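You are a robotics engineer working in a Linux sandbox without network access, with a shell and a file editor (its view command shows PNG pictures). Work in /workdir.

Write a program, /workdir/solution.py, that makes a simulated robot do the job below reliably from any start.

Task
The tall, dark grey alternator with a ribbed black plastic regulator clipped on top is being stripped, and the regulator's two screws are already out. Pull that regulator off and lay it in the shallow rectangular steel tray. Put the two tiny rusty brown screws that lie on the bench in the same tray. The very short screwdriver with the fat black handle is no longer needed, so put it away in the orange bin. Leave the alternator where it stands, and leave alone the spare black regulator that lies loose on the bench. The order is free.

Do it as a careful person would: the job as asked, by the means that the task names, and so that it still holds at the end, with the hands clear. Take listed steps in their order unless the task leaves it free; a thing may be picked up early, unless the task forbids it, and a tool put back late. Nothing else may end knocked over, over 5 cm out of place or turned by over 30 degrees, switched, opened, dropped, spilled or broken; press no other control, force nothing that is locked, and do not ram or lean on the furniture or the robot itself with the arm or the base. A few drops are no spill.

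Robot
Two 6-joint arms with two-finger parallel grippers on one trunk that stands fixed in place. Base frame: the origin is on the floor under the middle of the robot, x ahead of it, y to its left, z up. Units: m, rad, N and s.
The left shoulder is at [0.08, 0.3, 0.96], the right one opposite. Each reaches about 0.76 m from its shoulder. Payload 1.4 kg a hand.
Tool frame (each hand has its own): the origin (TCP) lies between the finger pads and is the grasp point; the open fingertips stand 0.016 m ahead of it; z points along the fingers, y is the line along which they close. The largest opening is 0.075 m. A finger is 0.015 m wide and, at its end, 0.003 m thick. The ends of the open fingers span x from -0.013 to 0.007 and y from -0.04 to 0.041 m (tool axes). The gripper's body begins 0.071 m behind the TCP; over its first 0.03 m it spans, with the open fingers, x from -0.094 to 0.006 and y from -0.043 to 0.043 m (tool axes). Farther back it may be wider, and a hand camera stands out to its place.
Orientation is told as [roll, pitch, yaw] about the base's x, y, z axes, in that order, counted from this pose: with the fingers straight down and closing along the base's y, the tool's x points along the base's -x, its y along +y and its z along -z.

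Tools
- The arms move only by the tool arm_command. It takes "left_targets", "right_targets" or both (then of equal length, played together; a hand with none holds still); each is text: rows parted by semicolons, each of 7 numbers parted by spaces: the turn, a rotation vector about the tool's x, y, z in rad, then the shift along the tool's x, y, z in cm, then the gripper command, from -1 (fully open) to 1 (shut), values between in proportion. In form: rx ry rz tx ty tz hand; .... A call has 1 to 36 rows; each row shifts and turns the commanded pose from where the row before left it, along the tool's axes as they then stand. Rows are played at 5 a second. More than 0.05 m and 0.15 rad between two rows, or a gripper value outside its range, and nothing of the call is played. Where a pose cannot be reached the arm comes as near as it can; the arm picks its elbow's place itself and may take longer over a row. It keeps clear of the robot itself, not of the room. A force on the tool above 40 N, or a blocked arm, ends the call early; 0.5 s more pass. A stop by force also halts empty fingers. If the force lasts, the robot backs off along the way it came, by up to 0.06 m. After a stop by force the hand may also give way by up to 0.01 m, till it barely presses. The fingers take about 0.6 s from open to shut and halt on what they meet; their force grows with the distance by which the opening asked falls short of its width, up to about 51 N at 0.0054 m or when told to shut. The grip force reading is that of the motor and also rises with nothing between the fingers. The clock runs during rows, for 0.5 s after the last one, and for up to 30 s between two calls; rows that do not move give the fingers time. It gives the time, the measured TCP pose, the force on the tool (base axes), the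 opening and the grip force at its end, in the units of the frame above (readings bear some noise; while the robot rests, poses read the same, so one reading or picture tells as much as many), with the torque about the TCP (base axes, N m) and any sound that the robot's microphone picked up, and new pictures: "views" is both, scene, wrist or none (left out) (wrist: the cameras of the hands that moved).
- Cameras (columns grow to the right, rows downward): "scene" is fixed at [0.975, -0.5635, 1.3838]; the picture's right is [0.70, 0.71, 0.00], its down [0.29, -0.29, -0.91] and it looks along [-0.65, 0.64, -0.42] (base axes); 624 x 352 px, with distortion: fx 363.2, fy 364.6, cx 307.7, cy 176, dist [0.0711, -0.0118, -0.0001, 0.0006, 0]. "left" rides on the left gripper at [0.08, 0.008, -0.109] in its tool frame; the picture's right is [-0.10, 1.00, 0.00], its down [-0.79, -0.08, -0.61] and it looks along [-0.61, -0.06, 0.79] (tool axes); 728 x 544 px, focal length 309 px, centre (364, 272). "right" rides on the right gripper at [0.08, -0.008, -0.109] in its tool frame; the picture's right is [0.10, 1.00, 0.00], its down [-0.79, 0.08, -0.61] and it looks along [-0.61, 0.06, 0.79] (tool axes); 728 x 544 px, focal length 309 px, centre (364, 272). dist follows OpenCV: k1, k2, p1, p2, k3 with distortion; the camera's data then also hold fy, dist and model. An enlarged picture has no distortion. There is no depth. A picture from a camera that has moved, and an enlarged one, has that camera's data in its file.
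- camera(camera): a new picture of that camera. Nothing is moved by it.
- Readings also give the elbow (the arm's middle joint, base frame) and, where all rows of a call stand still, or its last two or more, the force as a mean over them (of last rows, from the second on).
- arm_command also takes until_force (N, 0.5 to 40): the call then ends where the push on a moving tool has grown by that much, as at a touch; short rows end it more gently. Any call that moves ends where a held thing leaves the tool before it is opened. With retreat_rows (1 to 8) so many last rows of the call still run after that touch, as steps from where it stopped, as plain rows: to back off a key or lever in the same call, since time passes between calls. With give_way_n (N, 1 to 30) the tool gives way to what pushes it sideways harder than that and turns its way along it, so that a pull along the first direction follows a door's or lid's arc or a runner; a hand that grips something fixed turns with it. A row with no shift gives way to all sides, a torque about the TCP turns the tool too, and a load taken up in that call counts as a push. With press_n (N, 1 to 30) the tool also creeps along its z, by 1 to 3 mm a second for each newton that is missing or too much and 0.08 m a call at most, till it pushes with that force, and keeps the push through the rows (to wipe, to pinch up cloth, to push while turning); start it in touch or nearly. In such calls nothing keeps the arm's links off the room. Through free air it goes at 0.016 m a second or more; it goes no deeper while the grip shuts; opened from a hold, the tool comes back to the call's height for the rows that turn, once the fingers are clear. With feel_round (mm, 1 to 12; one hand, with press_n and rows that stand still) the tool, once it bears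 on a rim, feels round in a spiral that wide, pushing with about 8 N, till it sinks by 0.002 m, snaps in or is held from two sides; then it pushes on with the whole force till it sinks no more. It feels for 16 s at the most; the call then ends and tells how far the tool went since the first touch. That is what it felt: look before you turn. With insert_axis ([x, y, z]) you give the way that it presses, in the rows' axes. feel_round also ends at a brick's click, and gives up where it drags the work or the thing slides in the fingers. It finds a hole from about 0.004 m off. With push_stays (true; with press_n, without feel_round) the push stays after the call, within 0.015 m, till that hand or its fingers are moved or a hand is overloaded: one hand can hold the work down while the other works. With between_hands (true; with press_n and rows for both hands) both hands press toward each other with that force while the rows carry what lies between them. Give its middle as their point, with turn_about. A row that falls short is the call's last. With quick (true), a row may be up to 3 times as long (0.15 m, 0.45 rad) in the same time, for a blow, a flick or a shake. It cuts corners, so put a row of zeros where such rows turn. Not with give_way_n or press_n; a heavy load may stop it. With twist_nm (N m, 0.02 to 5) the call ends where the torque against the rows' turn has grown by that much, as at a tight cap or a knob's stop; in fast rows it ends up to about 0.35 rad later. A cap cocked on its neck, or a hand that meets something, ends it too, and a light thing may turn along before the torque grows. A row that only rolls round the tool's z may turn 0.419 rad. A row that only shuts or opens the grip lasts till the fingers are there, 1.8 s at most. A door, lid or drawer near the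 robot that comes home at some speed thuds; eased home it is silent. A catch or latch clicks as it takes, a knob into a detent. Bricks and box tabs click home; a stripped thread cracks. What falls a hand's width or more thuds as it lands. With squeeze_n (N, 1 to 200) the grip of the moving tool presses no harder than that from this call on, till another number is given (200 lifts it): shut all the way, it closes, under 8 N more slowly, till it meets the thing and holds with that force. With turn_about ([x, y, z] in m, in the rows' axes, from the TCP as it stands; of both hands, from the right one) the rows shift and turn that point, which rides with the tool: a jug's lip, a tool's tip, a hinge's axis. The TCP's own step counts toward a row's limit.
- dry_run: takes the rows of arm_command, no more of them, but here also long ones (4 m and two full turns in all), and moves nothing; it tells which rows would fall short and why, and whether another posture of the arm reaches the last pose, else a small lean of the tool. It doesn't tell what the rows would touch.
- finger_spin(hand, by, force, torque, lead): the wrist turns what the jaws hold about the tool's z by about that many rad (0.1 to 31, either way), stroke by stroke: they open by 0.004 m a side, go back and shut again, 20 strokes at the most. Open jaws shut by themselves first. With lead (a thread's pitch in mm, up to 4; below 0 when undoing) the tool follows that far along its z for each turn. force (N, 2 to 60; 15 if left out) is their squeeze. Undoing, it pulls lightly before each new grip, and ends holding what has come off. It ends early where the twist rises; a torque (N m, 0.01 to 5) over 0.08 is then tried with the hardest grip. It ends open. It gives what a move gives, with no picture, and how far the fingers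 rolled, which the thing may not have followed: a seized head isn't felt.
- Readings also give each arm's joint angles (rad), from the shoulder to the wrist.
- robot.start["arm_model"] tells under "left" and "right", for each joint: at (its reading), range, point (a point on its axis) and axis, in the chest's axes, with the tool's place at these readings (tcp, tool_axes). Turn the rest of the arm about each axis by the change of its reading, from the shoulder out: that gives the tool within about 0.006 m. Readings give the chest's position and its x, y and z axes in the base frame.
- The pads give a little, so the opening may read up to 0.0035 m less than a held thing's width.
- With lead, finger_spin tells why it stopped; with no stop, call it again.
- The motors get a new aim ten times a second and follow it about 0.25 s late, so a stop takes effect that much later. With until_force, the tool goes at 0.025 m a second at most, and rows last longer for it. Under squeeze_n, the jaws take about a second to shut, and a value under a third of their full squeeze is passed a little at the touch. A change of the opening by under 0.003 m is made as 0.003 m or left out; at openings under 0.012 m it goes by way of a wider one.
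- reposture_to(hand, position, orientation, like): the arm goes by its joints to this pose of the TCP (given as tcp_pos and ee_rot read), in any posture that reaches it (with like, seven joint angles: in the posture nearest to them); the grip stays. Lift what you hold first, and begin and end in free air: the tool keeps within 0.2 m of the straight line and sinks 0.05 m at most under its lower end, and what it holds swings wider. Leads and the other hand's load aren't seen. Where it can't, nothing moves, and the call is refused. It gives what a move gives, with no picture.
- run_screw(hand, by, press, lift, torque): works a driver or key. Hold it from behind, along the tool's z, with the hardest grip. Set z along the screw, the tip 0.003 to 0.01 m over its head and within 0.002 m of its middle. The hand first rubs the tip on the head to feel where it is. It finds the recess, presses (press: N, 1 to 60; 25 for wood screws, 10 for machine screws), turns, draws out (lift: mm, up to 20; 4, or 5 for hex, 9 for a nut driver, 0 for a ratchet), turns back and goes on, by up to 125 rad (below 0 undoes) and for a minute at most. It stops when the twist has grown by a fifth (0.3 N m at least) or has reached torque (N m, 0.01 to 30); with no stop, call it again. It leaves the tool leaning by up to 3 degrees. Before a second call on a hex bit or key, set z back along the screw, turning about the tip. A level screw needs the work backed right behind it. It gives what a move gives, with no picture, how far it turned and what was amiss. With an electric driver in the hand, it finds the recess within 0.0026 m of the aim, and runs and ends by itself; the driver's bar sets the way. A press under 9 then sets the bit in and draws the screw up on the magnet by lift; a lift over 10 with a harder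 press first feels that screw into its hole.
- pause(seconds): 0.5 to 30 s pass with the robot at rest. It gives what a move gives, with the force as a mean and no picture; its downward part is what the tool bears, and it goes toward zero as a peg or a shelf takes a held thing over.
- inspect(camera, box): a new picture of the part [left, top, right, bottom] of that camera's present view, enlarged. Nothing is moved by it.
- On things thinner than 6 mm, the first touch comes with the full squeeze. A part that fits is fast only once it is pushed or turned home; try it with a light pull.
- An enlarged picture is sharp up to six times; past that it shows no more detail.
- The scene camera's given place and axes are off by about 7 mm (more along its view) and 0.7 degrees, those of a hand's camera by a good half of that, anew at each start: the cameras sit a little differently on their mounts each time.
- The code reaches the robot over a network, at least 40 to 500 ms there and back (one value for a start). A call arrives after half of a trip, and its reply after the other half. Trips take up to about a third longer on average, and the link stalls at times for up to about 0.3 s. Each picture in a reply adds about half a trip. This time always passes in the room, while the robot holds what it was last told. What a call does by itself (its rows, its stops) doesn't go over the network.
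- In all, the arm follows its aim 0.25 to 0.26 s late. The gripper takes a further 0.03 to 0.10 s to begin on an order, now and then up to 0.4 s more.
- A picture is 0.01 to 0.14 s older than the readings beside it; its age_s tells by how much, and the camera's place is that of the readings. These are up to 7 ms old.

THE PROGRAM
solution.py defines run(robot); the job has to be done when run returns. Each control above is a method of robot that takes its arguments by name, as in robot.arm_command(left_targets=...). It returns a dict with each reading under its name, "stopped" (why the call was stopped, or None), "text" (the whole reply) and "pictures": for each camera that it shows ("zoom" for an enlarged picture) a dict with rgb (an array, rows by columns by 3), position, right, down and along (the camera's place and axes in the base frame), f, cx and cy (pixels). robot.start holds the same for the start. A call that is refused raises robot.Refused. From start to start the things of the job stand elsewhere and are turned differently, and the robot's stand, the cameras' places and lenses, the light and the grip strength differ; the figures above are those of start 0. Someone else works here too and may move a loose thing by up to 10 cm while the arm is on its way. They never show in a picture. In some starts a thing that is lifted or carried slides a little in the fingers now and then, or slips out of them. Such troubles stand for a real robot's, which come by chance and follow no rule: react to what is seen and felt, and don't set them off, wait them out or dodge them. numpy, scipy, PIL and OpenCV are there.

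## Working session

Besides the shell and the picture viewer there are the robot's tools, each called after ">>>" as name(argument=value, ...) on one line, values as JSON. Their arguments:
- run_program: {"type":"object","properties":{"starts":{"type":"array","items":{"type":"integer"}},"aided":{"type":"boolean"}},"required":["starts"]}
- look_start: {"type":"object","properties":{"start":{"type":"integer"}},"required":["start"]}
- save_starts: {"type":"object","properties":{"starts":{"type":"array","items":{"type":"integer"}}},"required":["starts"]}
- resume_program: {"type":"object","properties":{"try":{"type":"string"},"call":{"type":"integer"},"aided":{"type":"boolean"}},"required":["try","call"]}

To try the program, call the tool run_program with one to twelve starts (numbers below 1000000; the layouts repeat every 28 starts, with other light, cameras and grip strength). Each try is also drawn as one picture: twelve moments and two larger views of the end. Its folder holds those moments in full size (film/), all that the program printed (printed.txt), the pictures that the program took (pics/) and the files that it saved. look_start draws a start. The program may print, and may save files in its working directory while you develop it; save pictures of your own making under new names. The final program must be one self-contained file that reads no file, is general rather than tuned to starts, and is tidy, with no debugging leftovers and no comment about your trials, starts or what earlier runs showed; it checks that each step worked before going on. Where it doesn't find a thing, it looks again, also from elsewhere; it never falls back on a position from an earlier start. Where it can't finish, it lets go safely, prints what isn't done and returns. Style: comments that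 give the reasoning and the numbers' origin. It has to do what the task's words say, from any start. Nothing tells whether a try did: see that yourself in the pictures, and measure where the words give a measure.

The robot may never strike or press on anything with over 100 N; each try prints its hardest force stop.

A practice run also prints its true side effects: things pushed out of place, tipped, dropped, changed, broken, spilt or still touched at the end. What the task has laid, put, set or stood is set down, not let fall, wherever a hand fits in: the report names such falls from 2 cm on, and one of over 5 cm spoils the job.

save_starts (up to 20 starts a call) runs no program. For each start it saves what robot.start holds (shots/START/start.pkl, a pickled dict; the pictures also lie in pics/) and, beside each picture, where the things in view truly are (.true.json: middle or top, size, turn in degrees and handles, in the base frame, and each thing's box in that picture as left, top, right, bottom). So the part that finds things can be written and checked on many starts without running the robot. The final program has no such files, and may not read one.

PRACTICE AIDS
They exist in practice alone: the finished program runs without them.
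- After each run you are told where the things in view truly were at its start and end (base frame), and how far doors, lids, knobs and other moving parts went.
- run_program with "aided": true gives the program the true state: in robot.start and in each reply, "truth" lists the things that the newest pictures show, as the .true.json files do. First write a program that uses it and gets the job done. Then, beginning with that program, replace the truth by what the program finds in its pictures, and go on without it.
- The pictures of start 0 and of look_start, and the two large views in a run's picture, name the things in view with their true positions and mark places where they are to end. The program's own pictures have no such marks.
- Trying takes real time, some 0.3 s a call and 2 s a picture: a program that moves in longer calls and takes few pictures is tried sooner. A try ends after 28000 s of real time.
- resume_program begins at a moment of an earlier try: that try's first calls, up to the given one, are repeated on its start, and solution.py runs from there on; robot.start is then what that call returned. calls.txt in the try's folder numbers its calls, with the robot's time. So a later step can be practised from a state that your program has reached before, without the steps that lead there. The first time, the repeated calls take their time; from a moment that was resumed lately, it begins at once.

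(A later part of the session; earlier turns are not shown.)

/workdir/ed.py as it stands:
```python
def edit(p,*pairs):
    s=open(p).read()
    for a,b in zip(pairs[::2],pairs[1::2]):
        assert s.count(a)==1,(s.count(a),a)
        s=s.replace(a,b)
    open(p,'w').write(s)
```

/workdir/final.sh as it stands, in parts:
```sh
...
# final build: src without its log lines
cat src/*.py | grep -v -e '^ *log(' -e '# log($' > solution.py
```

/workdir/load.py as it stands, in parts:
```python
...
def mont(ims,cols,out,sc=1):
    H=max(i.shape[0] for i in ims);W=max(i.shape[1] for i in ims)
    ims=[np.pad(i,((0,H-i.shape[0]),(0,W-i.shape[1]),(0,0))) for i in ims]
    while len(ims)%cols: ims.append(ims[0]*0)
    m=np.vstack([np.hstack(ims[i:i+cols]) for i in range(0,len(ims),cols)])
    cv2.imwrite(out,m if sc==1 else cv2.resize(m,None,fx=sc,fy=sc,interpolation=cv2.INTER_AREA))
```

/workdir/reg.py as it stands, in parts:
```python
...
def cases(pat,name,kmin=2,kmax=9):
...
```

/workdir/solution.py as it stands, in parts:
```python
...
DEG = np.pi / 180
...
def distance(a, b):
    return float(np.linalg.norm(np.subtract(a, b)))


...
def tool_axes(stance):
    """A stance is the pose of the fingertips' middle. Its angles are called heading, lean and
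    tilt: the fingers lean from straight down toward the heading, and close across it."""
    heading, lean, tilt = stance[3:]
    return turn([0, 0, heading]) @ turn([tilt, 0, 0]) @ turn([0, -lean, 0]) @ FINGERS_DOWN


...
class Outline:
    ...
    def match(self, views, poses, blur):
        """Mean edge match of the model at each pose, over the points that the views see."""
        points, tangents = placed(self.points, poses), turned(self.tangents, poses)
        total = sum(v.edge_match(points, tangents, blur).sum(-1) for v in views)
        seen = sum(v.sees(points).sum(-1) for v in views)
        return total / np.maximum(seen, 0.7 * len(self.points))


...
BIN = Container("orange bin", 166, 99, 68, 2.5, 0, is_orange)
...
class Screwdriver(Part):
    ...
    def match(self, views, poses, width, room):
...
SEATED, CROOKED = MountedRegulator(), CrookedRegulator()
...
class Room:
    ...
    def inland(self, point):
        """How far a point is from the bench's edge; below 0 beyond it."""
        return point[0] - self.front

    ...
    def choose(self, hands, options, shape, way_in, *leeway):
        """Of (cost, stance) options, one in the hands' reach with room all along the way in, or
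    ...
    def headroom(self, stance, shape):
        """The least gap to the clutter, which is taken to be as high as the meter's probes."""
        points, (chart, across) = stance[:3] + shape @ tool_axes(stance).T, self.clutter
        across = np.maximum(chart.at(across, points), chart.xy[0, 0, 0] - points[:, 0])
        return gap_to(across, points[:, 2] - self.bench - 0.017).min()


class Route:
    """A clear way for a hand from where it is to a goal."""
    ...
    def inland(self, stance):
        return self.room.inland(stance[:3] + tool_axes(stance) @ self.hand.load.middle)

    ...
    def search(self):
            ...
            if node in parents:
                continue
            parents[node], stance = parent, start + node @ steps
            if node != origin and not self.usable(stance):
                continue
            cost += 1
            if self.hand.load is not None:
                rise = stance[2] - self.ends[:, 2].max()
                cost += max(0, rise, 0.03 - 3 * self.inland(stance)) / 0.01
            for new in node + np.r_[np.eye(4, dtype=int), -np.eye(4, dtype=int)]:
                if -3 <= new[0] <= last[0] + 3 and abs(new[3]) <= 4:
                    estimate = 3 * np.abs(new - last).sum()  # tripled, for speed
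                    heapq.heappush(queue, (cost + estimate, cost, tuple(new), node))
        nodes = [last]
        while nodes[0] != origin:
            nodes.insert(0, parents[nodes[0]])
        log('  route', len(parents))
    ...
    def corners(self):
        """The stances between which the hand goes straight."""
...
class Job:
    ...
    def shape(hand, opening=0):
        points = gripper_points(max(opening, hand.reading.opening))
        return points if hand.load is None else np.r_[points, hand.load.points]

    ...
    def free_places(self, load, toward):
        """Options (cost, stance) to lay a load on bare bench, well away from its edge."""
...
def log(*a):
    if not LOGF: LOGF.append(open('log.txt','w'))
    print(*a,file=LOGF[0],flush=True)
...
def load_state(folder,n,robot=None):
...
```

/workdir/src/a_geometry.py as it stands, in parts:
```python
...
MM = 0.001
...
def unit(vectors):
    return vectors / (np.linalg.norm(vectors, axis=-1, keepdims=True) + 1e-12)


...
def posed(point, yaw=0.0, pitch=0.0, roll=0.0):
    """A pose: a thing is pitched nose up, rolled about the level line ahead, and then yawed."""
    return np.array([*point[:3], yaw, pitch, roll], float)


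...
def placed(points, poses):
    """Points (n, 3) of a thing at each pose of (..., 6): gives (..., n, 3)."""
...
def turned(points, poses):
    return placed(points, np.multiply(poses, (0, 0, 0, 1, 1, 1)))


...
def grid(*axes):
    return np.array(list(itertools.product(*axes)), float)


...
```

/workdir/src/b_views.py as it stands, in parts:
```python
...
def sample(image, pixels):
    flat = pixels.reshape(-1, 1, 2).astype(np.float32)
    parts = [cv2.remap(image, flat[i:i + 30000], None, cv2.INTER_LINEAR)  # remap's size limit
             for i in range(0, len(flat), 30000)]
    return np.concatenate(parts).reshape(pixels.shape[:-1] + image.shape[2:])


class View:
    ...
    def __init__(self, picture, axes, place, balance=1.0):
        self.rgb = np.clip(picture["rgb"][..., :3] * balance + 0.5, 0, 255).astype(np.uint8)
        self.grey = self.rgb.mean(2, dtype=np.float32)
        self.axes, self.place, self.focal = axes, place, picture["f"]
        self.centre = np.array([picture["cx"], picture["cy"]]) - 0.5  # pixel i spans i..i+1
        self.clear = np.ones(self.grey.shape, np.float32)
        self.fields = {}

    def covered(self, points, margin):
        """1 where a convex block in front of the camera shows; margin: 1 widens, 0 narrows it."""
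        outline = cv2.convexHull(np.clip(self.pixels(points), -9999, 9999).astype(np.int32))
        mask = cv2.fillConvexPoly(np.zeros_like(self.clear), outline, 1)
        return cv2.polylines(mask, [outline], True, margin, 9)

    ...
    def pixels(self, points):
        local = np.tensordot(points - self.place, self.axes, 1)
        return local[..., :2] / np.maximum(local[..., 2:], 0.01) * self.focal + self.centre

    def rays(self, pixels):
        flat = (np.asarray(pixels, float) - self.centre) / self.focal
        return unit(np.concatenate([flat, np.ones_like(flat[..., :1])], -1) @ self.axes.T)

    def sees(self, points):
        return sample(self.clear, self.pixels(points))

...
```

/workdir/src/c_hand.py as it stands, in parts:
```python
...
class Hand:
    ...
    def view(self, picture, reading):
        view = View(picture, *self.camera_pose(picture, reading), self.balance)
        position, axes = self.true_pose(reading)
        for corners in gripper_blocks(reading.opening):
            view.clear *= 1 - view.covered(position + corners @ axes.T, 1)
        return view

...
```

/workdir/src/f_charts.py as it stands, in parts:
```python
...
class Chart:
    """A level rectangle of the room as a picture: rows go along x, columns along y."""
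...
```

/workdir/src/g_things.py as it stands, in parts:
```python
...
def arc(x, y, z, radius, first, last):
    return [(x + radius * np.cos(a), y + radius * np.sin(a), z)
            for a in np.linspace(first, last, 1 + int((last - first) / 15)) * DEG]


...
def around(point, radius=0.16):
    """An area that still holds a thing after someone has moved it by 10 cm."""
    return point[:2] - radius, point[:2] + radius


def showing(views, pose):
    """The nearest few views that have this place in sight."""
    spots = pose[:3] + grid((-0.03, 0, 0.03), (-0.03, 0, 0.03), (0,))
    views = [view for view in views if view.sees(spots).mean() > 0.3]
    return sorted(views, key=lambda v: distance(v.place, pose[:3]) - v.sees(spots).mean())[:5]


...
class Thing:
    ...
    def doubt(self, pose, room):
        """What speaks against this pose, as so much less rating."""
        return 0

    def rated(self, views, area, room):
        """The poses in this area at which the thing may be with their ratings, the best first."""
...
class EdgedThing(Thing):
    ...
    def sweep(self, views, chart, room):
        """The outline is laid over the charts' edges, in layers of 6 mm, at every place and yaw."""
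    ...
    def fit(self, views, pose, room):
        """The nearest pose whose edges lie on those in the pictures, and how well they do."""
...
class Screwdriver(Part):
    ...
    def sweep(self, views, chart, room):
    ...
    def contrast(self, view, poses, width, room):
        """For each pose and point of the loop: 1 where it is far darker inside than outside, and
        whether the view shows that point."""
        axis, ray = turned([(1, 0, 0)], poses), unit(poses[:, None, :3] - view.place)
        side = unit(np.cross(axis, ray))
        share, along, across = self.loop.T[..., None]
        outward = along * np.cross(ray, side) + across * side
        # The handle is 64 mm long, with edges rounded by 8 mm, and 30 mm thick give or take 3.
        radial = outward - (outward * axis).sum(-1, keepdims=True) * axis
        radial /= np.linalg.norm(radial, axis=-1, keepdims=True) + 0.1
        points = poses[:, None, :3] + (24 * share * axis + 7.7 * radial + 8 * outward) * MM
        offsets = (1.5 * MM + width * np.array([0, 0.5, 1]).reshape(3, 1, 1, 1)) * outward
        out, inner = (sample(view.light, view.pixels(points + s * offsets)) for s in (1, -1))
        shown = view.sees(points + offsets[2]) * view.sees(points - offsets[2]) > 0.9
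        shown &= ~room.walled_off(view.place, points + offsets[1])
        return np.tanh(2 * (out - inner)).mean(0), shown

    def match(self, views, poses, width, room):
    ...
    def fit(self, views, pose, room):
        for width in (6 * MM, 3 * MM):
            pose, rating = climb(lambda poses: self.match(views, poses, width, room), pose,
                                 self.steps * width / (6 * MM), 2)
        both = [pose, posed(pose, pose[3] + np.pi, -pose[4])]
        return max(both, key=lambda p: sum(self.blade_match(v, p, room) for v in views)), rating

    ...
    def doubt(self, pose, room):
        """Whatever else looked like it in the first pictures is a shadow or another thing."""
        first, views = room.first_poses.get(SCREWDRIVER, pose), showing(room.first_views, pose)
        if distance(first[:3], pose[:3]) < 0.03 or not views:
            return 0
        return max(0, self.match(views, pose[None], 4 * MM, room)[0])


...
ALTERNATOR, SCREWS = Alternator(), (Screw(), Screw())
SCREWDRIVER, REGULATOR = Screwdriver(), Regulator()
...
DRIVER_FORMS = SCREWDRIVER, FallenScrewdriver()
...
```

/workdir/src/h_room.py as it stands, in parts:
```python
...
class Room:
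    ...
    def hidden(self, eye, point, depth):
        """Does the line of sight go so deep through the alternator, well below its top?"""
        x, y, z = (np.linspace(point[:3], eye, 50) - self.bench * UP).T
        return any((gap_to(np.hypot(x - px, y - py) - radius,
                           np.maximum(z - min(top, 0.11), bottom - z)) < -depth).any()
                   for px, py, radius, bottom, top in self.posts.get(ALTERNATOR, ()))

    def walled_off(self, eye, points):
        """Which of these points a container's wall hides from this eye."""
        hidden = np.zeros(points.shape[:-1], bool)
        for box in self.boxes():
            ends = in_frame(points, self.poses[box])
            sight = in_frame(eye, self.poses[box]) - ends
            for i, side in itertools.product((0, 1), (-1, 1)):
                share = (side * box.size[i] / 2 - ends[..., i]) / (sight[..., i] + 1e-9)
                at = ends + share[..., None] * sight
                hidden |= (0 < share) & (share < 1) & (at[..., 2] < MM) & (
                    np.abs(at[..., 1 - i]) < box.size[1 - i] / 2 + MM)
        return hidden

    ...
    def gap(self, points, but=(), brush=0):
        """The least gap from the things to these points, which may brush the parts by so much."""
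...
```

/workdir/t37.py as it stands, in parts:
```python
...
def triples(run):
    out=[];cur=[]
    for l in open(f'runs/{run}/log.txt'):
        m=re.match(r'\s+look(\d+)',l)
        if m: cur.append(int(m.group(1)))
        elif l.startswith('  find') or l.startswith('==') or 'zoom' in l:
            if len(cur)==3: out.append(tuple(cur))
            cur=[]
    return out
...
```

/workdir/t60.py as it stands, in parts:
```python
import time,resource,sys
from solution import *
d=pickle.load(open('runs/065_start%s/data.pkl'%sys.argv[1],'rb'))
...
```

View /workdir/v/a.png

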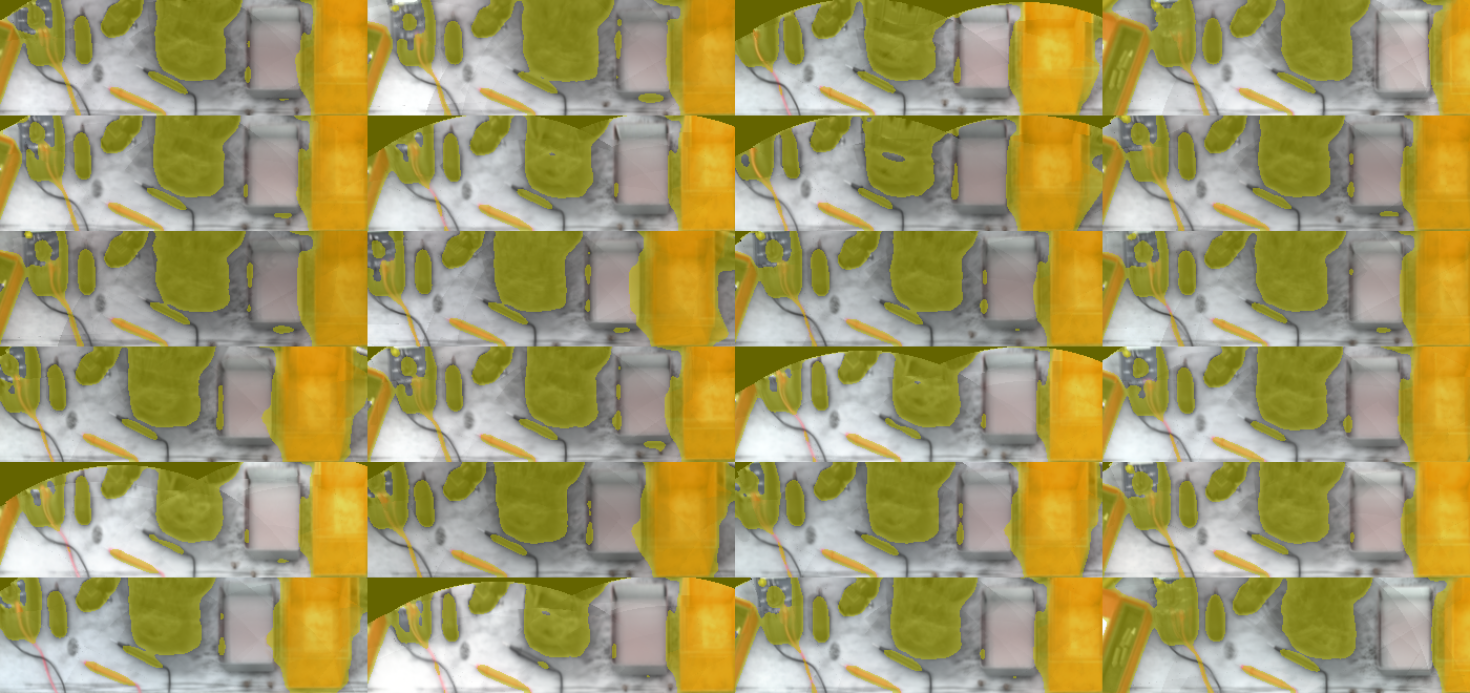

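```bash
cd /workdir && cat > t67.py <<'E'
import sys,re,time
src=open('solution.py').read()
V={'base':[], 
 'noclutter':[('self.bench - 0.017).min()','self.bench + 0.1).min()')],
 'rise2':[('cost += max(0, rise, 0.03 - 3 * self.inland(stance)) / 0.01','cost += max(0, 2.5 * (rise - 0.01), 0.03 - 3 * self.inland(stance)) / 0.01')],
 'rise3':[('cost += max(0, rise, 0.03 - 3 * self.inland(stance)) / 0.01','cost += (max(0, 2 * (rise - 0.012)) + max(0, 0.03 - 3 * self.inland(stance))) / 0.01')],
 }
exec(open('t67v.py').read())
for a,b in V[sys.argv[1]]:
    assert a in src,a
    src=src.replace(a,b)
import types
M=types.ModuleType('solution');sys.modules['solution']=M;exec(src,M.__dict__);M.log=lambda *a:None
globals().update({k:v for k,v in M.__dict__.items() if not k.startswith('__')})
tot=[]
for run in '065_start139 065_start127 065_start129 065_start130 065_start134 065_start135 065_start136 065_start131'.split():
  for line in open(f'runs/{run}/log.txt'):
    m=re.match(r'STATE (\d+) picked screwdriver left',line)
    if not m: continue
    job=load_state('runs/'+run,int(m[1]));room=job.room;hand=job.hands[0]
    above=functools.partial(raised,height=.03)
    st,_=room.choose(job.hands,job.free_places(hand.load,room.poses[BIN]),job.shape(hand,.042),above)
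    room.clutter
    t=time.time();R=Route(room,hand,above(st),job.shape(hand));cs=[hand.stance]+R.corners();t=time.time()-t
    H=lambda c:c[2]+(hand.load.body@tool_axes(c)[2]).min()-room.bench
    risk=0;T=0
    for a,b in zip(cs,cs[1:]):
        dt=max(distance(a[:3],b[:3])/.08,abs(a[3]-b[3])/.5)+.7;T+=dt
        risk+=dt*np.mean([1/(1+np.exp((R.inland(c)-.6*H(c))/.01)) for c in np.linspace(a,b,7)])
    tot.append((t,risk,T,len(cs),max(map(H,cs))*1e3))
    if len(sys.argv)>2: print(run,'%.1fs'%t,' '.join('(%.0f %.0f h%.0f %.0f)'%(R.inland(c)*1e3,(c[1]-room.poses[SEATED][1])*1e3,H(c)*1e3,c[3]/DEG) for c in cs))
    break
print(sys.argv[1],'time, risk, T, corners, maxh',np.mean(tot,0).round(2),np.max(tot,0).round(1))
E
echo > t67v.py; (python3 t67.py base; python3 t67.py rise2) & (python3 t67.py noclutter v; python3 t67.py rise3 v); wait
```

```text
065_start139 14.5s (137 207 h25 -1) (27 92 h28 -1) (5 42 h25 -12) (-5 10 h29 -60) (-4 1 h25 -60) (1 -16 h25 -60) (17 -63 h26 -19) (24 -76 h30 0)
065_start127 4.3s (119 207 h24 -0) (41 95 h23 -0) (21 65 h20 8) (11 24 h20 30) (13 -22 h17 30) (10 -29 h21 19) (13 -29 h49 4) (10 -39 h49 4) (13 -61 h50 4) (19 -68 h46 -0) (24 -73 h18 0) (25 -76 h30 0)
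065_start129 6.7s (120 209 h27 -0) (29 90 h25 -0) (20 76 h25 -0) (17 70 h25 -8) (8 47 h25 -30) (-1 -13 h26 -45) (1 -29 h26 -45) (22 -69 h22 -19) (25 -76 h30 0)
065_start130 13.9s (131 207 h19 1) (45 111 h21 -11) (38 101 h21 -11) (17 56 h18 -26) (1 7 h20 -37) (-2 -2 h40 -41) (-5 -11 h41 -45) (-5 -20 h21 -45) (15 -58 h18 -26) (22 -75 h30 0)
065_start134 4.3s (143 206 h24 1) (36 93 h24 -3) (13 43 h24 -11) (1 -10 h27 -41) (2 -19 h23 -45) (26 -65 h26 -19) (28 -74 h30 0)
065_start135 4.0s (136 206 h27 1) (19 75 h29 -5) (8 48 h29 -29) (0 -10 h26 -38) (-3 -19 h26 -39) (17 -52 h26 -39) (23 -74 h30 -10)
065_start136 4.3s (131 203 h18 -0) (40 103 h16 -4) (10 56 h14 -14) (2 -15 h12 -53) (3 -24 h13 -54) (27 -75 h10 -14) (24 -78 h30 -10)
065_start131 6.4s (137 205 h23 -0) (36 101 h23 -8) (2 23 h25 -53) (-1 10 h29 -60) (-4 1 h25 -60) (17 -37 h25 -56) (21 -62 h22 -26) (27 -75 h30 0)
noclutter time, risk, T, corners, maxh [ 7.3  4.7 11.   8.5 33.8] [14.5  6.2 13.2 12.  49.8]
base time, risk, T, corners, maxh [11.4  6.3 13.8 12.5 44. ] [23.3  7.4 15.8 17.  58.8]
065_start139 15.6s (137 207 h25 -1) (122 170 h36 -1) (46 110 h38 -1) (38 101 h38 -1) (14 69 h38 -1) (-5 10 h35 -60) (-4 -8 h35 -60) (12 -50 h36 -38) (23 -72 h24 -15) (24 -76 h30 0)
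065_start127 4.3s (119 207 h24 -0) (106 170 h32 -0) (100 155 h32 -0) (93 145 h36 -0) (51 106 h37 -0) (40 90 h37 4) (21 65 h34 11) (14 34 h34 26) (7 24 h30 30) (10 -29 h33 19) (13 -29 h49 4) (10 -39 h49 4) (13 -61 h50 4) (19 -68 h46 -0) (24 -73 h22 0) (25 -76 h30 0)
065_start129 8.0s (120 209 h27 -0) (80 135 h39 -0) (28 96 h35 -0) (16 76 h35 -4) (8 47 h35 -30) (-1 -13 h32 -45) (2 -35 h32 -45) (12 -38 h32 -45) (13 -54 h32 -30) (17 -64 h32 -23) (25 -76 h30 0)
065_start130 17.4s (131 207 h19 1) (127 194 h22 1) (124 185 h30 1) (78 127 h39 1) (62 120 h36 1) (47 111 h37 1) (26 92 h37 1) (1 29 h37 -60) (-6 11 h34 -60) (-6 2 h34 -60) (-1 -8 h35 -60) (10 -33 h35 -60) (15 -53 h35 -34) (21 -71 h30 -11) (22 -75 h30 0)
065_start134 5.8s (143 206 h24 1) (128 170 h31 1) (96 136 h36 1) (55 111 h37 0) (43 102 h37 0) (28 75 h38 0) (10 34 h35 -11) (8 4 h35 -37) (5 -1 h35 -41) (1 -10 h35 -45) (2 -19 h35 -45) (22 -54 h36 -30) (28 -74 h30 0)
065_start135 7.4s (136 206 h27 1) (85 136 h38 -2) (17 79 h39 -5) (14 70 h39 -9) (2 -1 h36 -68) (8 -23 h36 -69) (21 -45 h36 -51) (22 -61 h32 -32) (23 -74 h30 -10)
065_start136 6.2s (131 203 h18 -0) (121 176 h30 -1) (72 125 h39 -4) (51 112 h36 -4) (43 97 h36 -5) (25 74 h35 13) (11 34 h33 23) (12 25 h33 23) (6 -19 h30 37) (16 -40 h33 36) (12 -44 h45 32) (12 -54 h50 20) (13 -62 h50 5) (13 -66 h30 -6) (24 -78 h30 -10)
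065_start131 7.6s (137 205 h23 -0) (123 169 h34 -0) (59 119 h36 -0) (43 110 h37 -0) (21 74 h38 -0) (-4 1 h35 -60) (17 -37 h35 -56) (21 -58 h36 -38) (27 -75 h30 0)
rise3 time, risk, T, corners, maxh [ 9.1  6.4 14.1 12.2 41.3] [17.4  7.9 16.9 16.  49.8]
rise2 time, risk, T, corners, maxh [ 9.8  6.3 13.9 12.5 41.8] [18.4  7.9 16.4 17.  50. ]
```

```bash
cd /workdir && cat > t67v.py <<'E'
C='cost += max(0, rise, 0.03 - 3 * self.inland(stance)) / 0.01'
V['h6']=[('abs(new[3]) <= 4','abs(new[3]) <= 6'),(C,'cost += max(0, 2.5 * (rise - 0.01), 0.03 - 3 * self.inland(stance)) / 0.01')]
V['h6b']=[('abs(new[3]) <= 4','abs(new[3]) <= 6'),(C,'cost += max(0, 2.5 * (rise - 0.01), 0.06 - 4 * self.inland(stance)) / 0.01')]
E
python3 t67.py h6 v & python3 t67.py h6b v; wait
```

```text
065_start139 13.2s (137 207 h25 -1) (122 170 h36 -1) (34 110 h38 -38) (31 101 h38 -46) (25 83 h38 -83) (18 65 h38 -91) (8 38 h39 -90) (8 -19 h35 -83) (12 -50 h36 -38) (23 -72 h24 -15) (24 -76 h30 0)
065_start127 5.6s (119 207 h24 -0) (106 170 h32 -0) (100 155 h32 -0) (93 145 h36 -0) (51 106 h37 -0) (40 90 h37 4) (21 65 h34 11) (14 34 h34 26) (7 24 h30 30) (14 -33 h33 30) (11 -39 h29 26) (12 -48 h50 23) (14 -61 h50 19) (18 -66 h50 15) (24 -73 h46 7) (24 -73 h22 4) (25 -76 h30 0)
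065_start129 9.4s (120 209 h27 -0) (80 135 h39 -0) (28 96 h35 -0) (16 76 h35 -4) (8 47 h35 -30) (-1 -13 h32 -45) (2 -35 h32 -45) (12 -38 h32 -45) (13 -54 h32 -30) (17 -64 h32 -23) (25 -76 h30 0)
065_start130 15.1s (131 207 h19 1) (127 194 h22 1) (124 185 h30 1) (78 127 h39 1) (62 120 h36 1) (47 111 h37 1) (26 92 h37 1) (9 51 h37 -67) (8 38 h37 -90) (8 -19 h39 -82) (15 -53 h35 -34) (21 -71 h30 -11) (22 -75 h30 0)
065_start134 5.9s (143 206 h24 1) (128 170 h31 1) (96 136 h36 1) (55 111 h37 0) (43 102 h37 0) (28 75 h38 0) (10 34 h35 -11) (8 4 h35 -37) (5 -1 h35 -41) (1 -10 h35 -45) (2 -19 h35 -45) (22 -54 h36 -30) (28 -74 h30 0)
065_start135 8.5s (136 206 h27 1) (85 136 h38 -2) (17 79 h39 -5) (14 70 h39 -9) (2 -1 h36 -68) (8 -23 h36 -69) (21 -45 h36 -51) (22 -61 h32 -32) (23 -74 h30 -10)
065_start136 7.7s (131 203 h18 -0) (121 176 h30 -1) (72 125 h39 -4) (51 112 h36 -4) (43 97 h36 -5) (25 74 h35 13) (11 34 h33 23) (12 25 h33 23) (6 -19 h30 37) (16 -40 h33 36) (11 -40 h45 25) (11 -44 h49 14) (11 -53 h49 -6) (12 -58 h46 -10) (17 -66 h30 -10) (24 -78 h30 -10)
065_start131 8.8s (137 205 h23 -0) (123 169 h34 -0) (59 119 h36 -0) (43 110 h37 -0) (21 74 h38 -0) (4 19 h39 -71) (0 10 h35 -75) (17 -37 h35 -60) (21 -58 h36 -38) (27 -75 h30 0)
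h6 time, risk, T, corners, maxh [ 9.3  6.7 14.7 12.5 41.4] [15.1  7.9 17.2 17.  50. ]
065_start139 28.6s (137 207 h25 -1) (122 170 h36 -1) (34 110 h38 -38) (31 101 h38 -46) (25 83 h38 -83) (18 65 h38 -91) (8 38 h39 -90) (8 -19 h35 -83) (14 -50 h36 -45) (18 -59 h32 -38) (24 -76 h30 0)
065_start127 8.8s (119 207 h24 -0) (106 170 h32 -0) (100 155 h32 -0) (93 145 h36 -0) (63 116 h37 -8) (45 89 h37 -8) (27 88 h33 -8) (19 84 h33 -19) (20 62 h38 -45) (14 -3 h41 -60) (16 -20 h49 -60) (13 -29 h33 -60) (14 -55 h32 -41) (25 -76 h30 0)
065_start129 22.4s (120 209 h27 -0) (80 135 h39 -0) (28 96 h35 -4) (16 81 h35 -15) (-1 -13 h32 -45) (2 -35 h32 -45) (17 -50 h36 -37) (20 -72 h26 -19) (25 -76 h30 0)
065_start130 35.7s (131 207 h19 1) (127 194 h22 1) (124 185 h30 1) (78 127 h39 1) (62 120 h36 1) (47 111 h37 1) (26 92 h37 1) (16 65 h36 -75) (8 38 h37 -90) (8 -19 h39 -82) (16 -58 h36 -41) (22 -75 h30 0)
065_start134 9.7s (143 206 h24 1) (128 170 h31 1) (96 136 h36 1) (55 111 h37 0) (43 102 h37 0) (28 75 h38 0) (17 57 h38 -19) (15 48 h38 -60) (16 44 h38 -71) (17 43 h34 -79) (13 35 h34 -82) (14 30 h35 -86) (14 -14 h35 -86) (18 -27 h35 -75) (22 -54 h36 -30) (28 -74 h30 0)
065_start135 16.1s (136 206 h27 1) (85 136 h38 -2) (54 107 h39 -4) (27 75 h39 6) (15 66 h39 6) (11 61 h39 -6) (2 -1 h36 -68) (18 -45 h36 -65) (23 -74 h30 -10)
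065_start136 11.0s (131 203 h18 -0) (121 176 h30 -1) (72 125 h39 -4) (51 112 h36 -4) (43 97 h36 -5) (20 70 h35 9) (13 65 h36 -2) (14 61 h36 -25) (14 57 h36 -36) (5 -6 h32 -53) (15 -14 h48 -53) (7 -23 h40 -53) (20 -65 h32 -40) (24 -78 h30 -10)
065_start131 13.0s (137 205 h23 -0) (123 169 h34 -0) (52 110 h37 -30) (36 110 h37 -37) (30 83 h37 -86) (27 74 h38 -90) (13 37 h38 -90) (9 -28 h35 -79) (21 -58 h36 -38) (27 -75 h30 0)
h6b time, risk, T, corners, maxh [18.2  6.3 15.  11.9 41.2] [35.7  8.3 19.3 16.  49.1]
```

```bash
cd /workdir && cat > t68.py <<'E'
exec(open('reg.py').read())
out=open(sys.argv[1],'w')
n=0
for pat in sys.argv[2:]:
  for run,i,vs,room,e in cases(pat,'screwdriver'):
    if not e or SCREWDRIVER not in room.first_poses or ALTERNATOR not in room.poses: continue
    views=vs()
    # where the cameras look: near the alternator only
    c=np.mean([v.place+v.axes[:,2]*0 for v in views],0)
    ax=np.array(room.posts[ALTERNATOR][0][:2])
    if distance(c[:2],ax)>0.29: continue
    area=around(np.r_[ax-(.03,0)],.14)
    res=[]
    for f in DRIVER_FORMS[:1]:
        res+=[(a/f.least_rating,p) for a,p in f.rated(views,area,room)]
    o=[]
    for a,p in sorted(res,key=lambda x:-x[0]):
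        if all(distance(p[:2],q[:2])>.015 for _,q in o): o.append((a,p))
    print(run,i,len(views),' | '.join('%.2f %d %d %d'%(a,(p[0]-ax[0])*1e3,(p[1]-ax[1])*1e3,p[3]/DEG) for a,p in o[:3] if a>.5),file=out,flush=True)
E
sed -i 's/cost += max(0, rise, 0.03 - 3 \* self.inland(stance)) \/ 0.01/cost += max(0, 2.5 * (rise - 0.01), 0.03 - 3 * self.inland(stance)) \/ 0.01/' src/h_room.py; (timeout 560 python3 t68.py o1a.txt '065_*' & timeout 560 python3 t68.py o1b.txt '04*' '05*'; wait); wc -l o1a.txt o1b.txt; cat o1a.txt | grep -v ' [36] $' | cut -c1-100 | head -60
```

```text
  22 o1a.txt
  36 o1b.txt
  58 total
065_start127 158 3 0.55 13 47 144
065_start128 195 3 1.01 -9 50 -166
065_start128 238 3 0.96 -10 50 -165
065_start128 300 3 1.64 -116 -81 -9
065_start129 186 3 0.57 -10 41 -163
065_start134 168 3 0.90 95 4 -114
065_start135 166 3 0.62 -8 38 -162
065_start135 269 3 0.54 20 -50 -171
065_start135 300 3 0.60 -60 -95 -29
065_start135 445 3 0.62 14 31 158 | 0.57 -61 -95 -27
065_start135 715 6 0.98 -60 -101 -36 | 0.71 -17 -37 -24 | 0.50 16 -52 153
065_start136 163 3 0.97 -10 45 -162
065_start136 215 3 1.69 -114 -86 -9
065_start139 159 3 0.51 -19 49 -128
065_start139 220 3 1.75 -108 -83 2
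```

```bash
cd /workdir && cat > e1.py <<'E'
from ed import edit
edit('src/b_views.py',
'''        self.fields = {}
''','''        self.fields, self.backdrop = {}, None
''')
edit('src/h_room.py',
'''    def walled_off(self, eye, points):
''','''    def against_alternator(self, view, points):
        """Which of these points a view shows in line with the alternator."""
        if view.backdrop is None:
            view.backdrop = np.zeros_like(view.clear)
            for x, y, radius, *heights in self.posts.get(ALTERNATOR, ()):
                rings = [arc(x, y, self.bench + height, radius, 0, 360) for height in heights]
                view.backdrop += view.covered(np.concatenate(rings), 1)
        return sample(view.backdrop, view.pixels(points)) > 0.5

    def walled_off(self, eye, points):
''')
edit('src/g_things.py',
'''        shown &= ~room.walled_off(view.place, points + offsets[1])
''','''        shown &= ~room.walled_off(view.place, points + offsets[1])
        shown &= ~room.against_alternator(view, points + offsets[1])  # that is as dark
''')
E
python3 e1.py; sed -i 's/>0.29: continue/>0.34: continue/' t68.py; (timeout 570 python3 t68.py o2a.txt '065_*' & timeout 570 python3 t68.py o2b.txt '04*' '05*'; wait); wc -l o2a.txt o2b.txt; cat o2a.txt | grep -v ' [36] $' | cut -c1-100 | head -60
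```

```text
  34 o2a.txt
  41 o2b.txt
  75 total
065_start127 158 3 0.93 1 50 171 | 0.65 73 2 -150 | 0.55 -24 42 -148
065_start127 218 3 1.59 -114 -88 2
065_start128 195 3 0.72 -13 48 -162 | 0.57 2 49 175
065_start128 238 3 0.69 -12 47 -165
065_start128 300 3 1.64 -116 -81 -9
065_start129 186 3 0.70 -10 46 -168
065_start129 246 3 1.65 -111 -86 0
065_start130 222 3 1.68 -113 -83 0
065_start131 458 3 1.50 -111 -84 2
065_start134 168 3 0.90 95 4 -114 | 0.51 -7 35 -86
065_start134 222 3 1.69 -116 -80 2
065_start135 166 3 0.68 -9 44 -170 | 0.65 76 -6 -144 | 0.50 39 43 163
065_start135 224 3 1.65 -114 -84 -6
065_start135 269 3 0.84 -50 -71 -18 | 0.68 20 -46 178
065_start135 285 3 0.78 -51 -70 -45 | 0.73 -28 -72 36
065_start135 300 3 0.83 -48 -70 -32
065_start135 345 3 1.13 -8 47 -163 | 0.57 74 0 -148
065_start135 378 6 0.87 -5 -40 -23 | 0.77 -49 -71 -16 | 0.69 19 -49 -31
065_start135 394 3 0.68 -46 -41 6
065_start135 414 3 0.84 -50 -70 -20 | 0.72 38 121 179
065_start135 430 3 1.19 -59 -80 106 | 0.72 -27 -71 37
065_start135 445 3 0.75 -48 -69 -26 | 0.74 -12 -36 129
065_start135 463 3 0.71 -48 -70 -16
065_start135 526 6 0.85 -49 -70 -19 | 0.79 -5 -42 -20 | 0.53 16 -49 161
065_start135 542 3 0.71 -46 -41 6
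065_start135 699 3 0.87 -50 -69 -21
065_start135 715 6 0.98 -60 -101 -36 | 0.91 -5 -42 162 | 0.78 -20 -37 -25
065_start135 738 3 0.98 -48 -69 -29 | 0.54 -6 -39 153
065_start136 215 3 1.69 -114 -86 -9
065_start139 159 3 0.62 -26 34 41
065_start139 220 3 1.75 -108 -83 2
```

```bash
cd /workdir && cat > t69.py <<'E'
exec(open('reg.py').read())
ims=[]
for run,i,vs,room,e in cases('065_start135','screwdriver'):
    if i not in (269,300): continue
    views=vs();ax=np.array(room.posts[ALTERNATOR][0][:2])
    pose=posed((*(ax+np.array([float(sys.argv[1]),float(sys.argv[2])])*MM),room.bench+.016),float(sys.argv[3])*DEG)
    print(SCREWDRIVER.match(views,pose[None],3*MM,room), SCREWDRIVER.fit(views,pose,room)[0]-np.r_[ax,0,0,0,0], SCREWDRIVER.fit(views,pose,room)[1],room.gap(placed(SCREWDRIVER.body,pose)))
    for v in views:
        st,sh=SCREWDRIVER.contrast(v,pose[None],3*MM,room)
        S=SCREWDRIVER;poses=pose[None]
        axis, ray = turned([(1, 0, 0)], poses), unit(poses[:, None, :3] - v.place)
        side = unit(np.cross(axis, ray));share, along, across = S.loop.T[..., None]
        outward = along * np.cross(ray, side) + across * side
        radial = outward - (outward * axis).sum(-1, keepdims=True) * axis
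        radial /= np.linalg.norm(radial, axis=-1, keepdims=True) + 0.1
        P = (poses[:, None, :3] + (24 * share * axis + 7.7 * radial + 8 * outward) * MM)[0]
        im=(255*(v.rgb/255)**.7).astype(np.uint8);im[...,2][v.backdrop>.5]=160
        u=v.pixels(pose[:3]).round().astype(int);R=90
        im=np.pad(im,((400,400),(400,400),(0,0)))[u[1]+400-R:u[1]+400+R,u[0]+400-R:u[0]+400+R]
        im=cv2.resize(im,(450,450),interpolation=cv2.INTER_CUBIC)
        for p,a,b in zip(v.pixels(P),st[0],sh[0]):
            cv2.circle(im,tuple(((p-u+R+.5)*2.5).astype(int)),3,(int(255*(1-max(a,0))),int(255*max(a,0)),0) if b else (255,255,255),-1)
        ims.append(im[::-1,::-1,::-1])
mont(ims,3,'v/a.png')
E
python3 t69.py -43 -62 -44
```

```text
[-0.] [-0.  -0.1  0.9 -0.7  0.   0. ] 0.29359368463181074 0.003500000000000031
[-0.] [-0.  -0.1  0.9 -0.6  0.   0. ] 0.2905548729499181 0.003500000000000031
```

View /workdir/v/a.png

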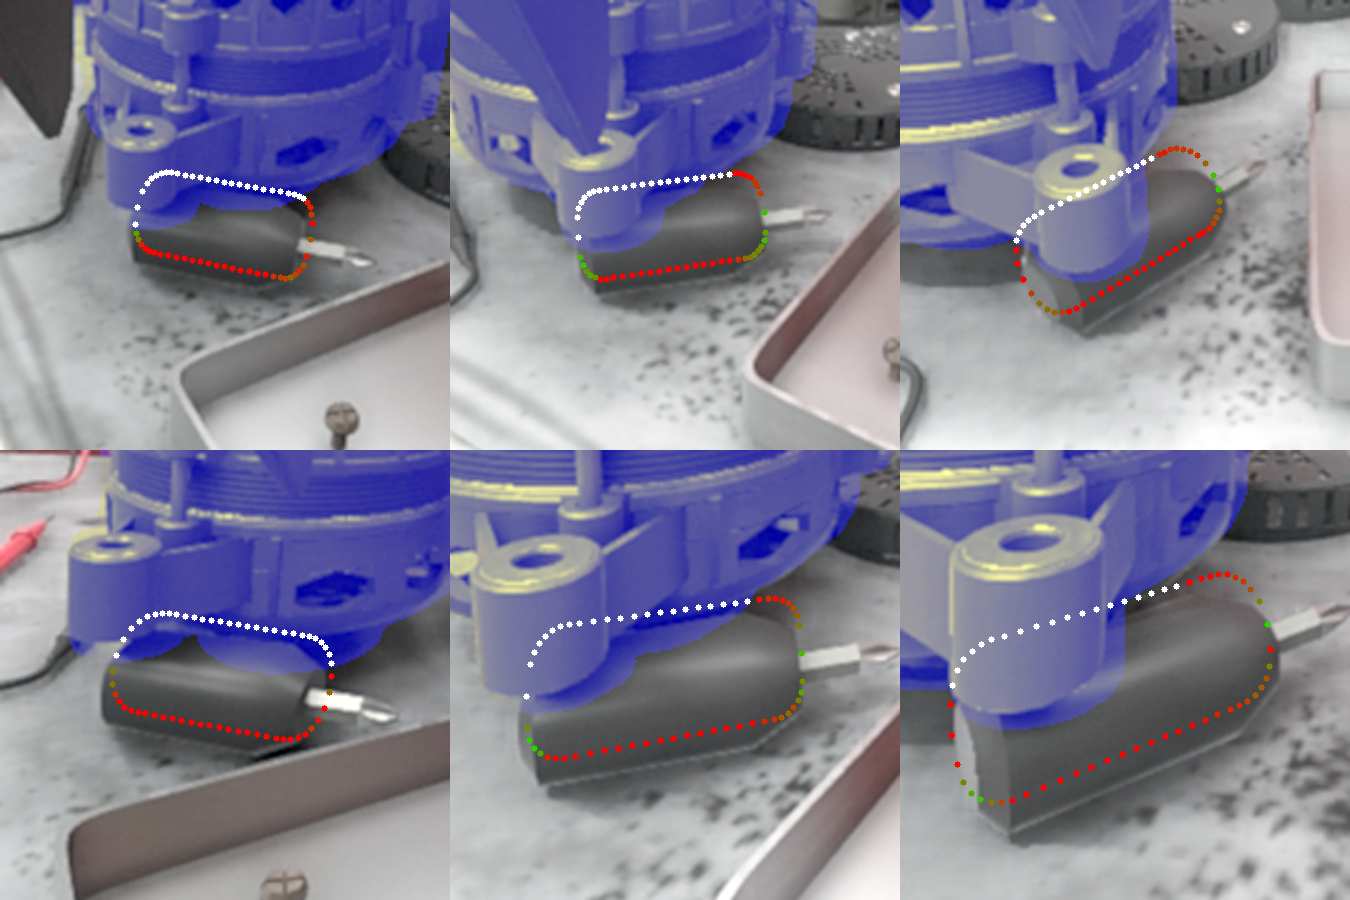

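```bash
cd /workdir && cat > t70.py <<'E'
exec(open('reg.py').read())
out=[]
for pat in sys.argv[2:]:
  for run,i,vs,room,e in cases(pat,'screwdriver'):
    if not e or SCREWDRIVER not in room.first_poses or ALTERNATOR not in room.poses: continue
    if e[0][0]>.6 and (i+len(run))%4: continue
    views=vs()
    # the looked-at place: where the fingers point
    aim=[]
    for v in views:
        r=v.rays(np.array([364.,405.]));aim.append(v.place+r*(room.bench+.016-v.place[2])/r[2])
    c=np.mean(aim,0)
    S=SCREWDRIVER;chart=Chart(*around(c),S.chart_step);got=[]
    for pose in S.sweep(views,chart,room):
        best=showing([v for v in views if not room.hidden(v.place, pose, 0.012)], pose)
        if not best: continue
        pose,r=S.fit(best,pose,room)
        if r<.15 or room.inland(pose)<-.015: continue
        fv=showing(room.first_views,pose);inside=placed(grid((-20,-10,0,10,20),(-6,0,6),(0,))*MM,pose)
        def li(vv):
            a=sorted([np.median(sample(v.light,v.pixels(inside))) for v in vv if v.sees(inside).mean()>.6 and not room.hidden(v.place,pose,0)])
            return a[-1] if a else np.nan
        got.append(dict(run=run,i=i,k=len(views),pose=pose,r=r,doubt=S.doubt(pose,room),gap=room.gap(placed(S.body,pose),but=DRIVER_FORMS),new=li(fv)-li(best),first=distance(pose[:3],room.first_poses[S][:3]),rel=pose[:2]-room.posts[ALTERNATOR][0][:2],logged=e[0],n=len(best)))
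    out+=got
    pickle.dump(out,open(sys.argv[1],'wb'))
E
(timeout 570 python3 t70.py f1.pkl '065_*' '057*' & timeout 570 python3 t70.py f2.pkl '04*' '05[0-6]*' '03*'; wait); cat > t71.py <<'E'
import pickle,numpy as np
A=pickle.load(open('f1.pkl','rb'))+pickle.load(open('f2.pkl','rb'))
print(len(A),len({(a['run'],a['i']) for a in A}))
seen=set()
for a in sorted(A,key=lambda a:-(a['r']-a['doubt'])):
    s=a['r']-a['doubt']
    key=(a['run'],a['i'],*np.round(a['rel']/.02))
    if key in seen or s<.19 or s>.5: continue
    seen.add(key)
    print('%s %d k%d n%d s%.2f r%.2f gap%4.0f new%5.2f rel %4.0f %4.0f yaw %4.0f'%(a['run'],a['i'],a['k'],a['n'],s,a['r'],a['gap']*1e3,a['new'],*(a['rel']*1e3),np.degrees(a['pose'][3])))
E
python3 t71.py | head -90
```

```text
0 0
```

```bash
cd /workdir && python3 - <<'E'
exec(open('reg.py').read())
for run,i,vs,room,e in cases('065_start135','screwdriver'):
    views=vs()
    for v in views:
        print(i,e[0][1][:3],v.pixels(e[0][1][:3]))
    break
E
```

```text
166 [0.6 0.2 0.9] [373.1 153.1]
166 [0.6 0.2 0.9] [368.1 157.3]
166 [0.6 0.2 0.9] [369.1 159.7]
```

```bash
cd /workdir && sed -i 's/np.array(\[364.,405.\])/np.array([370.,157.])/' t70.py; (timeout 570 python3 t70.py f1.pkl '065_*' '057*' & timeout 570 python3 t70.py f2.pkl '04*' '05[0-6]*' '03*'; wait); python3 t71.py | head -90
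```

```text
228 54
057_start119 208 k3 n3 s0.49 r0.49 gap 114 new 0.26 rel    1  195 yaw   -1
047_start112 164 k3 n3 s0.49 r0.49 gap 117 new 0.16 rel    1  199 yaw  360
057_start123 436 k3 n3 s0.47 r0.47 gap  13 new 0.75 rel -116  -57 yaw  320
065_start135 430 k3 n3 s0.41 r0.42 gap   4 new 0.90 rel  -59  -79 yaw  106
065_start135 285 k3 n3 s0.41 r0.41 gap   4 new 0.88 rel  -60  -80 yaw  107
047_start137 164 k3 n3 s0.40 r0.40 gap 112 new 0.29 rel    4  193 yaw    0
057_start125 432 k3 n3 s0.40 r0.40 gap  27 new 0.66 rel  -20 -173 yaw  361
056_start116 424 k3 n3 s0.38 r0.38 gap  25 new 0.70 rel  -19 -175 yaw   -3
057_start119 320 k3 n3 s0.38 r0.39 gap  10 new 1.39 rel  -77 -291 yaw   11
065_start135 715 k6 n5 s0.37 r0.37 gap  23 new 0.73 rel  -21 -180 yaw  356
065_start135 738 k3 n3 s0.34 r0.38 gap   4 new 0.47 rel  -49  -71 yaw  334
065_start135 269 k3 n3 s0.32 r0.39 gap   4 new 0.50 rel  -51  -70 yaw  339
065_start135 715 k6 n5 s0.31 r0.39 gap   4 new 0.33 rel  -50  -70 yaw  339
065_start135 445 k3 n3 s0.30 r0.30 gap   4 new 0.58 rel  -50  -72 yaw  326
065_start135 526 k6 n5 s0.30 r0.39 gap   4 new 0.42 rel  -51  -71 yaw  343
057_start120 284 k3 n3 s0.29 r0.29 gap  -1 new 0.03 rel -121 -293 yaw   91
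057_start120 432 k3 n3 s0.29 r0.29 gap  24 new 0.73 rel  -12 -176 yaw   -1
039_start21 27 k3 n3 s0.28 r0.28 gap  -1 new 0.25 rel  -55 -224 yaw    5
065_start135 715 k6 n5 s0.28 r0.28 gap   4 new 0.81 rel   16 -175 yaw  188
065_start135 378 k6 n5 s0.28 r0.38 gap   4 new 0.34 rel  -50  -71 yaw  344
065_start135 699 k3 n3 s0.28 r0.28 gap   4 new 0.42 rel  -50  -68 yaw  129
065_start135 738 k3 n3 s0.27 r0.27 gap  24 new 0.73 rel  -21 -179 yaw   -2
057_start120 432 k3 n3 s0.27 r0.27 gap  -1 new 0.04 rel -121 -292 yaw   91
056_start116 424 k3 n3 s0.26 r0.26 gap   0 new 0.78 rel   19 -171 yaw  190
065_start135 463 k3 n3 s0.26 r0.35 gap   4 new 0.59 rel  -49  -69 yaw  340
065_start135 445 k3 n3 s0.26 r0.30 gap  -8 new  nan rel  -13  -38 yaw  127
056_start117 432 k3 n3 s0.26 r0.26 gap  -1 new 0.71 rel   20 -168 yaw   10
065_start135 414 k3 n3 s0.26 r0.36 gap   4 new 0.47 rel  -50  -71 yaw  342
065_start135 300 k3 n3 s0.25 r0.29 gap  -9 new  nan rel  -13  -40 yaw  124
057_start125 432 k3 n3 s0.23 r0.23 gap   6 new 0.70 rel   14 -170 yaw  189
065_start134 280 k3 n3 s0.23 r0.23 gap  -1 new 0.00 rel -122 -291 yaw   91
056_start116 424 k3 n3 s0.23 r0.23 gap  -0 new 0.77 rel   20 -170 yaw  186
065_start134 280 k3 n3 s0.23 r0.23 gap  -1 new-0.00 rel -121 -289 yaw  270
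057_start124 232 k3 n3 s0.23 r0.23 gap   4 new 0.73 rel  -91  -64 yaw   -6
047_start137 276 k3 n3 s0.23 r0.24 gap   1 new 0.12 rel  -84 -300 yaw   20
057_start120 432 k3 n3 s0.23 r0.23 gap  -1 new 0.80 rel   23 -171 yaw  380
065_start135 699 k3 n3 s0.22 r0.22 gap  20 new 0.91 rel  -20 -179 yaw  352
057_start119 320 k3 n3 s0.22 r0.22 gap  -1 new 0.40 rel  -51 -235 yaw    3
065_start127 432 k3 n3 s0.22 r0.22 gap   2 new 0.72 rel   15 -168 yaw  192
065_start135 699 k3 n3 s0.21 r0.21 gap  -1 new 0.88 rel   27 -177 yaw  172
039_start21 48 k3 n3 s0.21 r0.21 gap  -1 new 0.30 rel  -73 -225 yaw    3
056_start117 432 k3 n3 s0.21 r0.24 gap   8 new 1.22 rel  -80 -295 yaw    8
065_start135 715 k6 n5 s0.20 r0.20 gap  14 new 0.84 rel    5 -178 yaw  193
065_start128 300 k3 n3 s0.20 r0.24 gap  -1 new 0.11 rel -109 -168 yaw   95
065_start135 479 k3 n3 s0.20 r0.20 gap 545 new 0.21 rel -128  454 yaw   92
065_start135 300 k3 n3 s0.20 r0.27 gap   4 new 0.48 rel  -49  -72 yaw  339
057_start119 320 k3 n3 s0.19 r0.23 gap  -1 new 0.06 rel -121 -179 yaw   89
```

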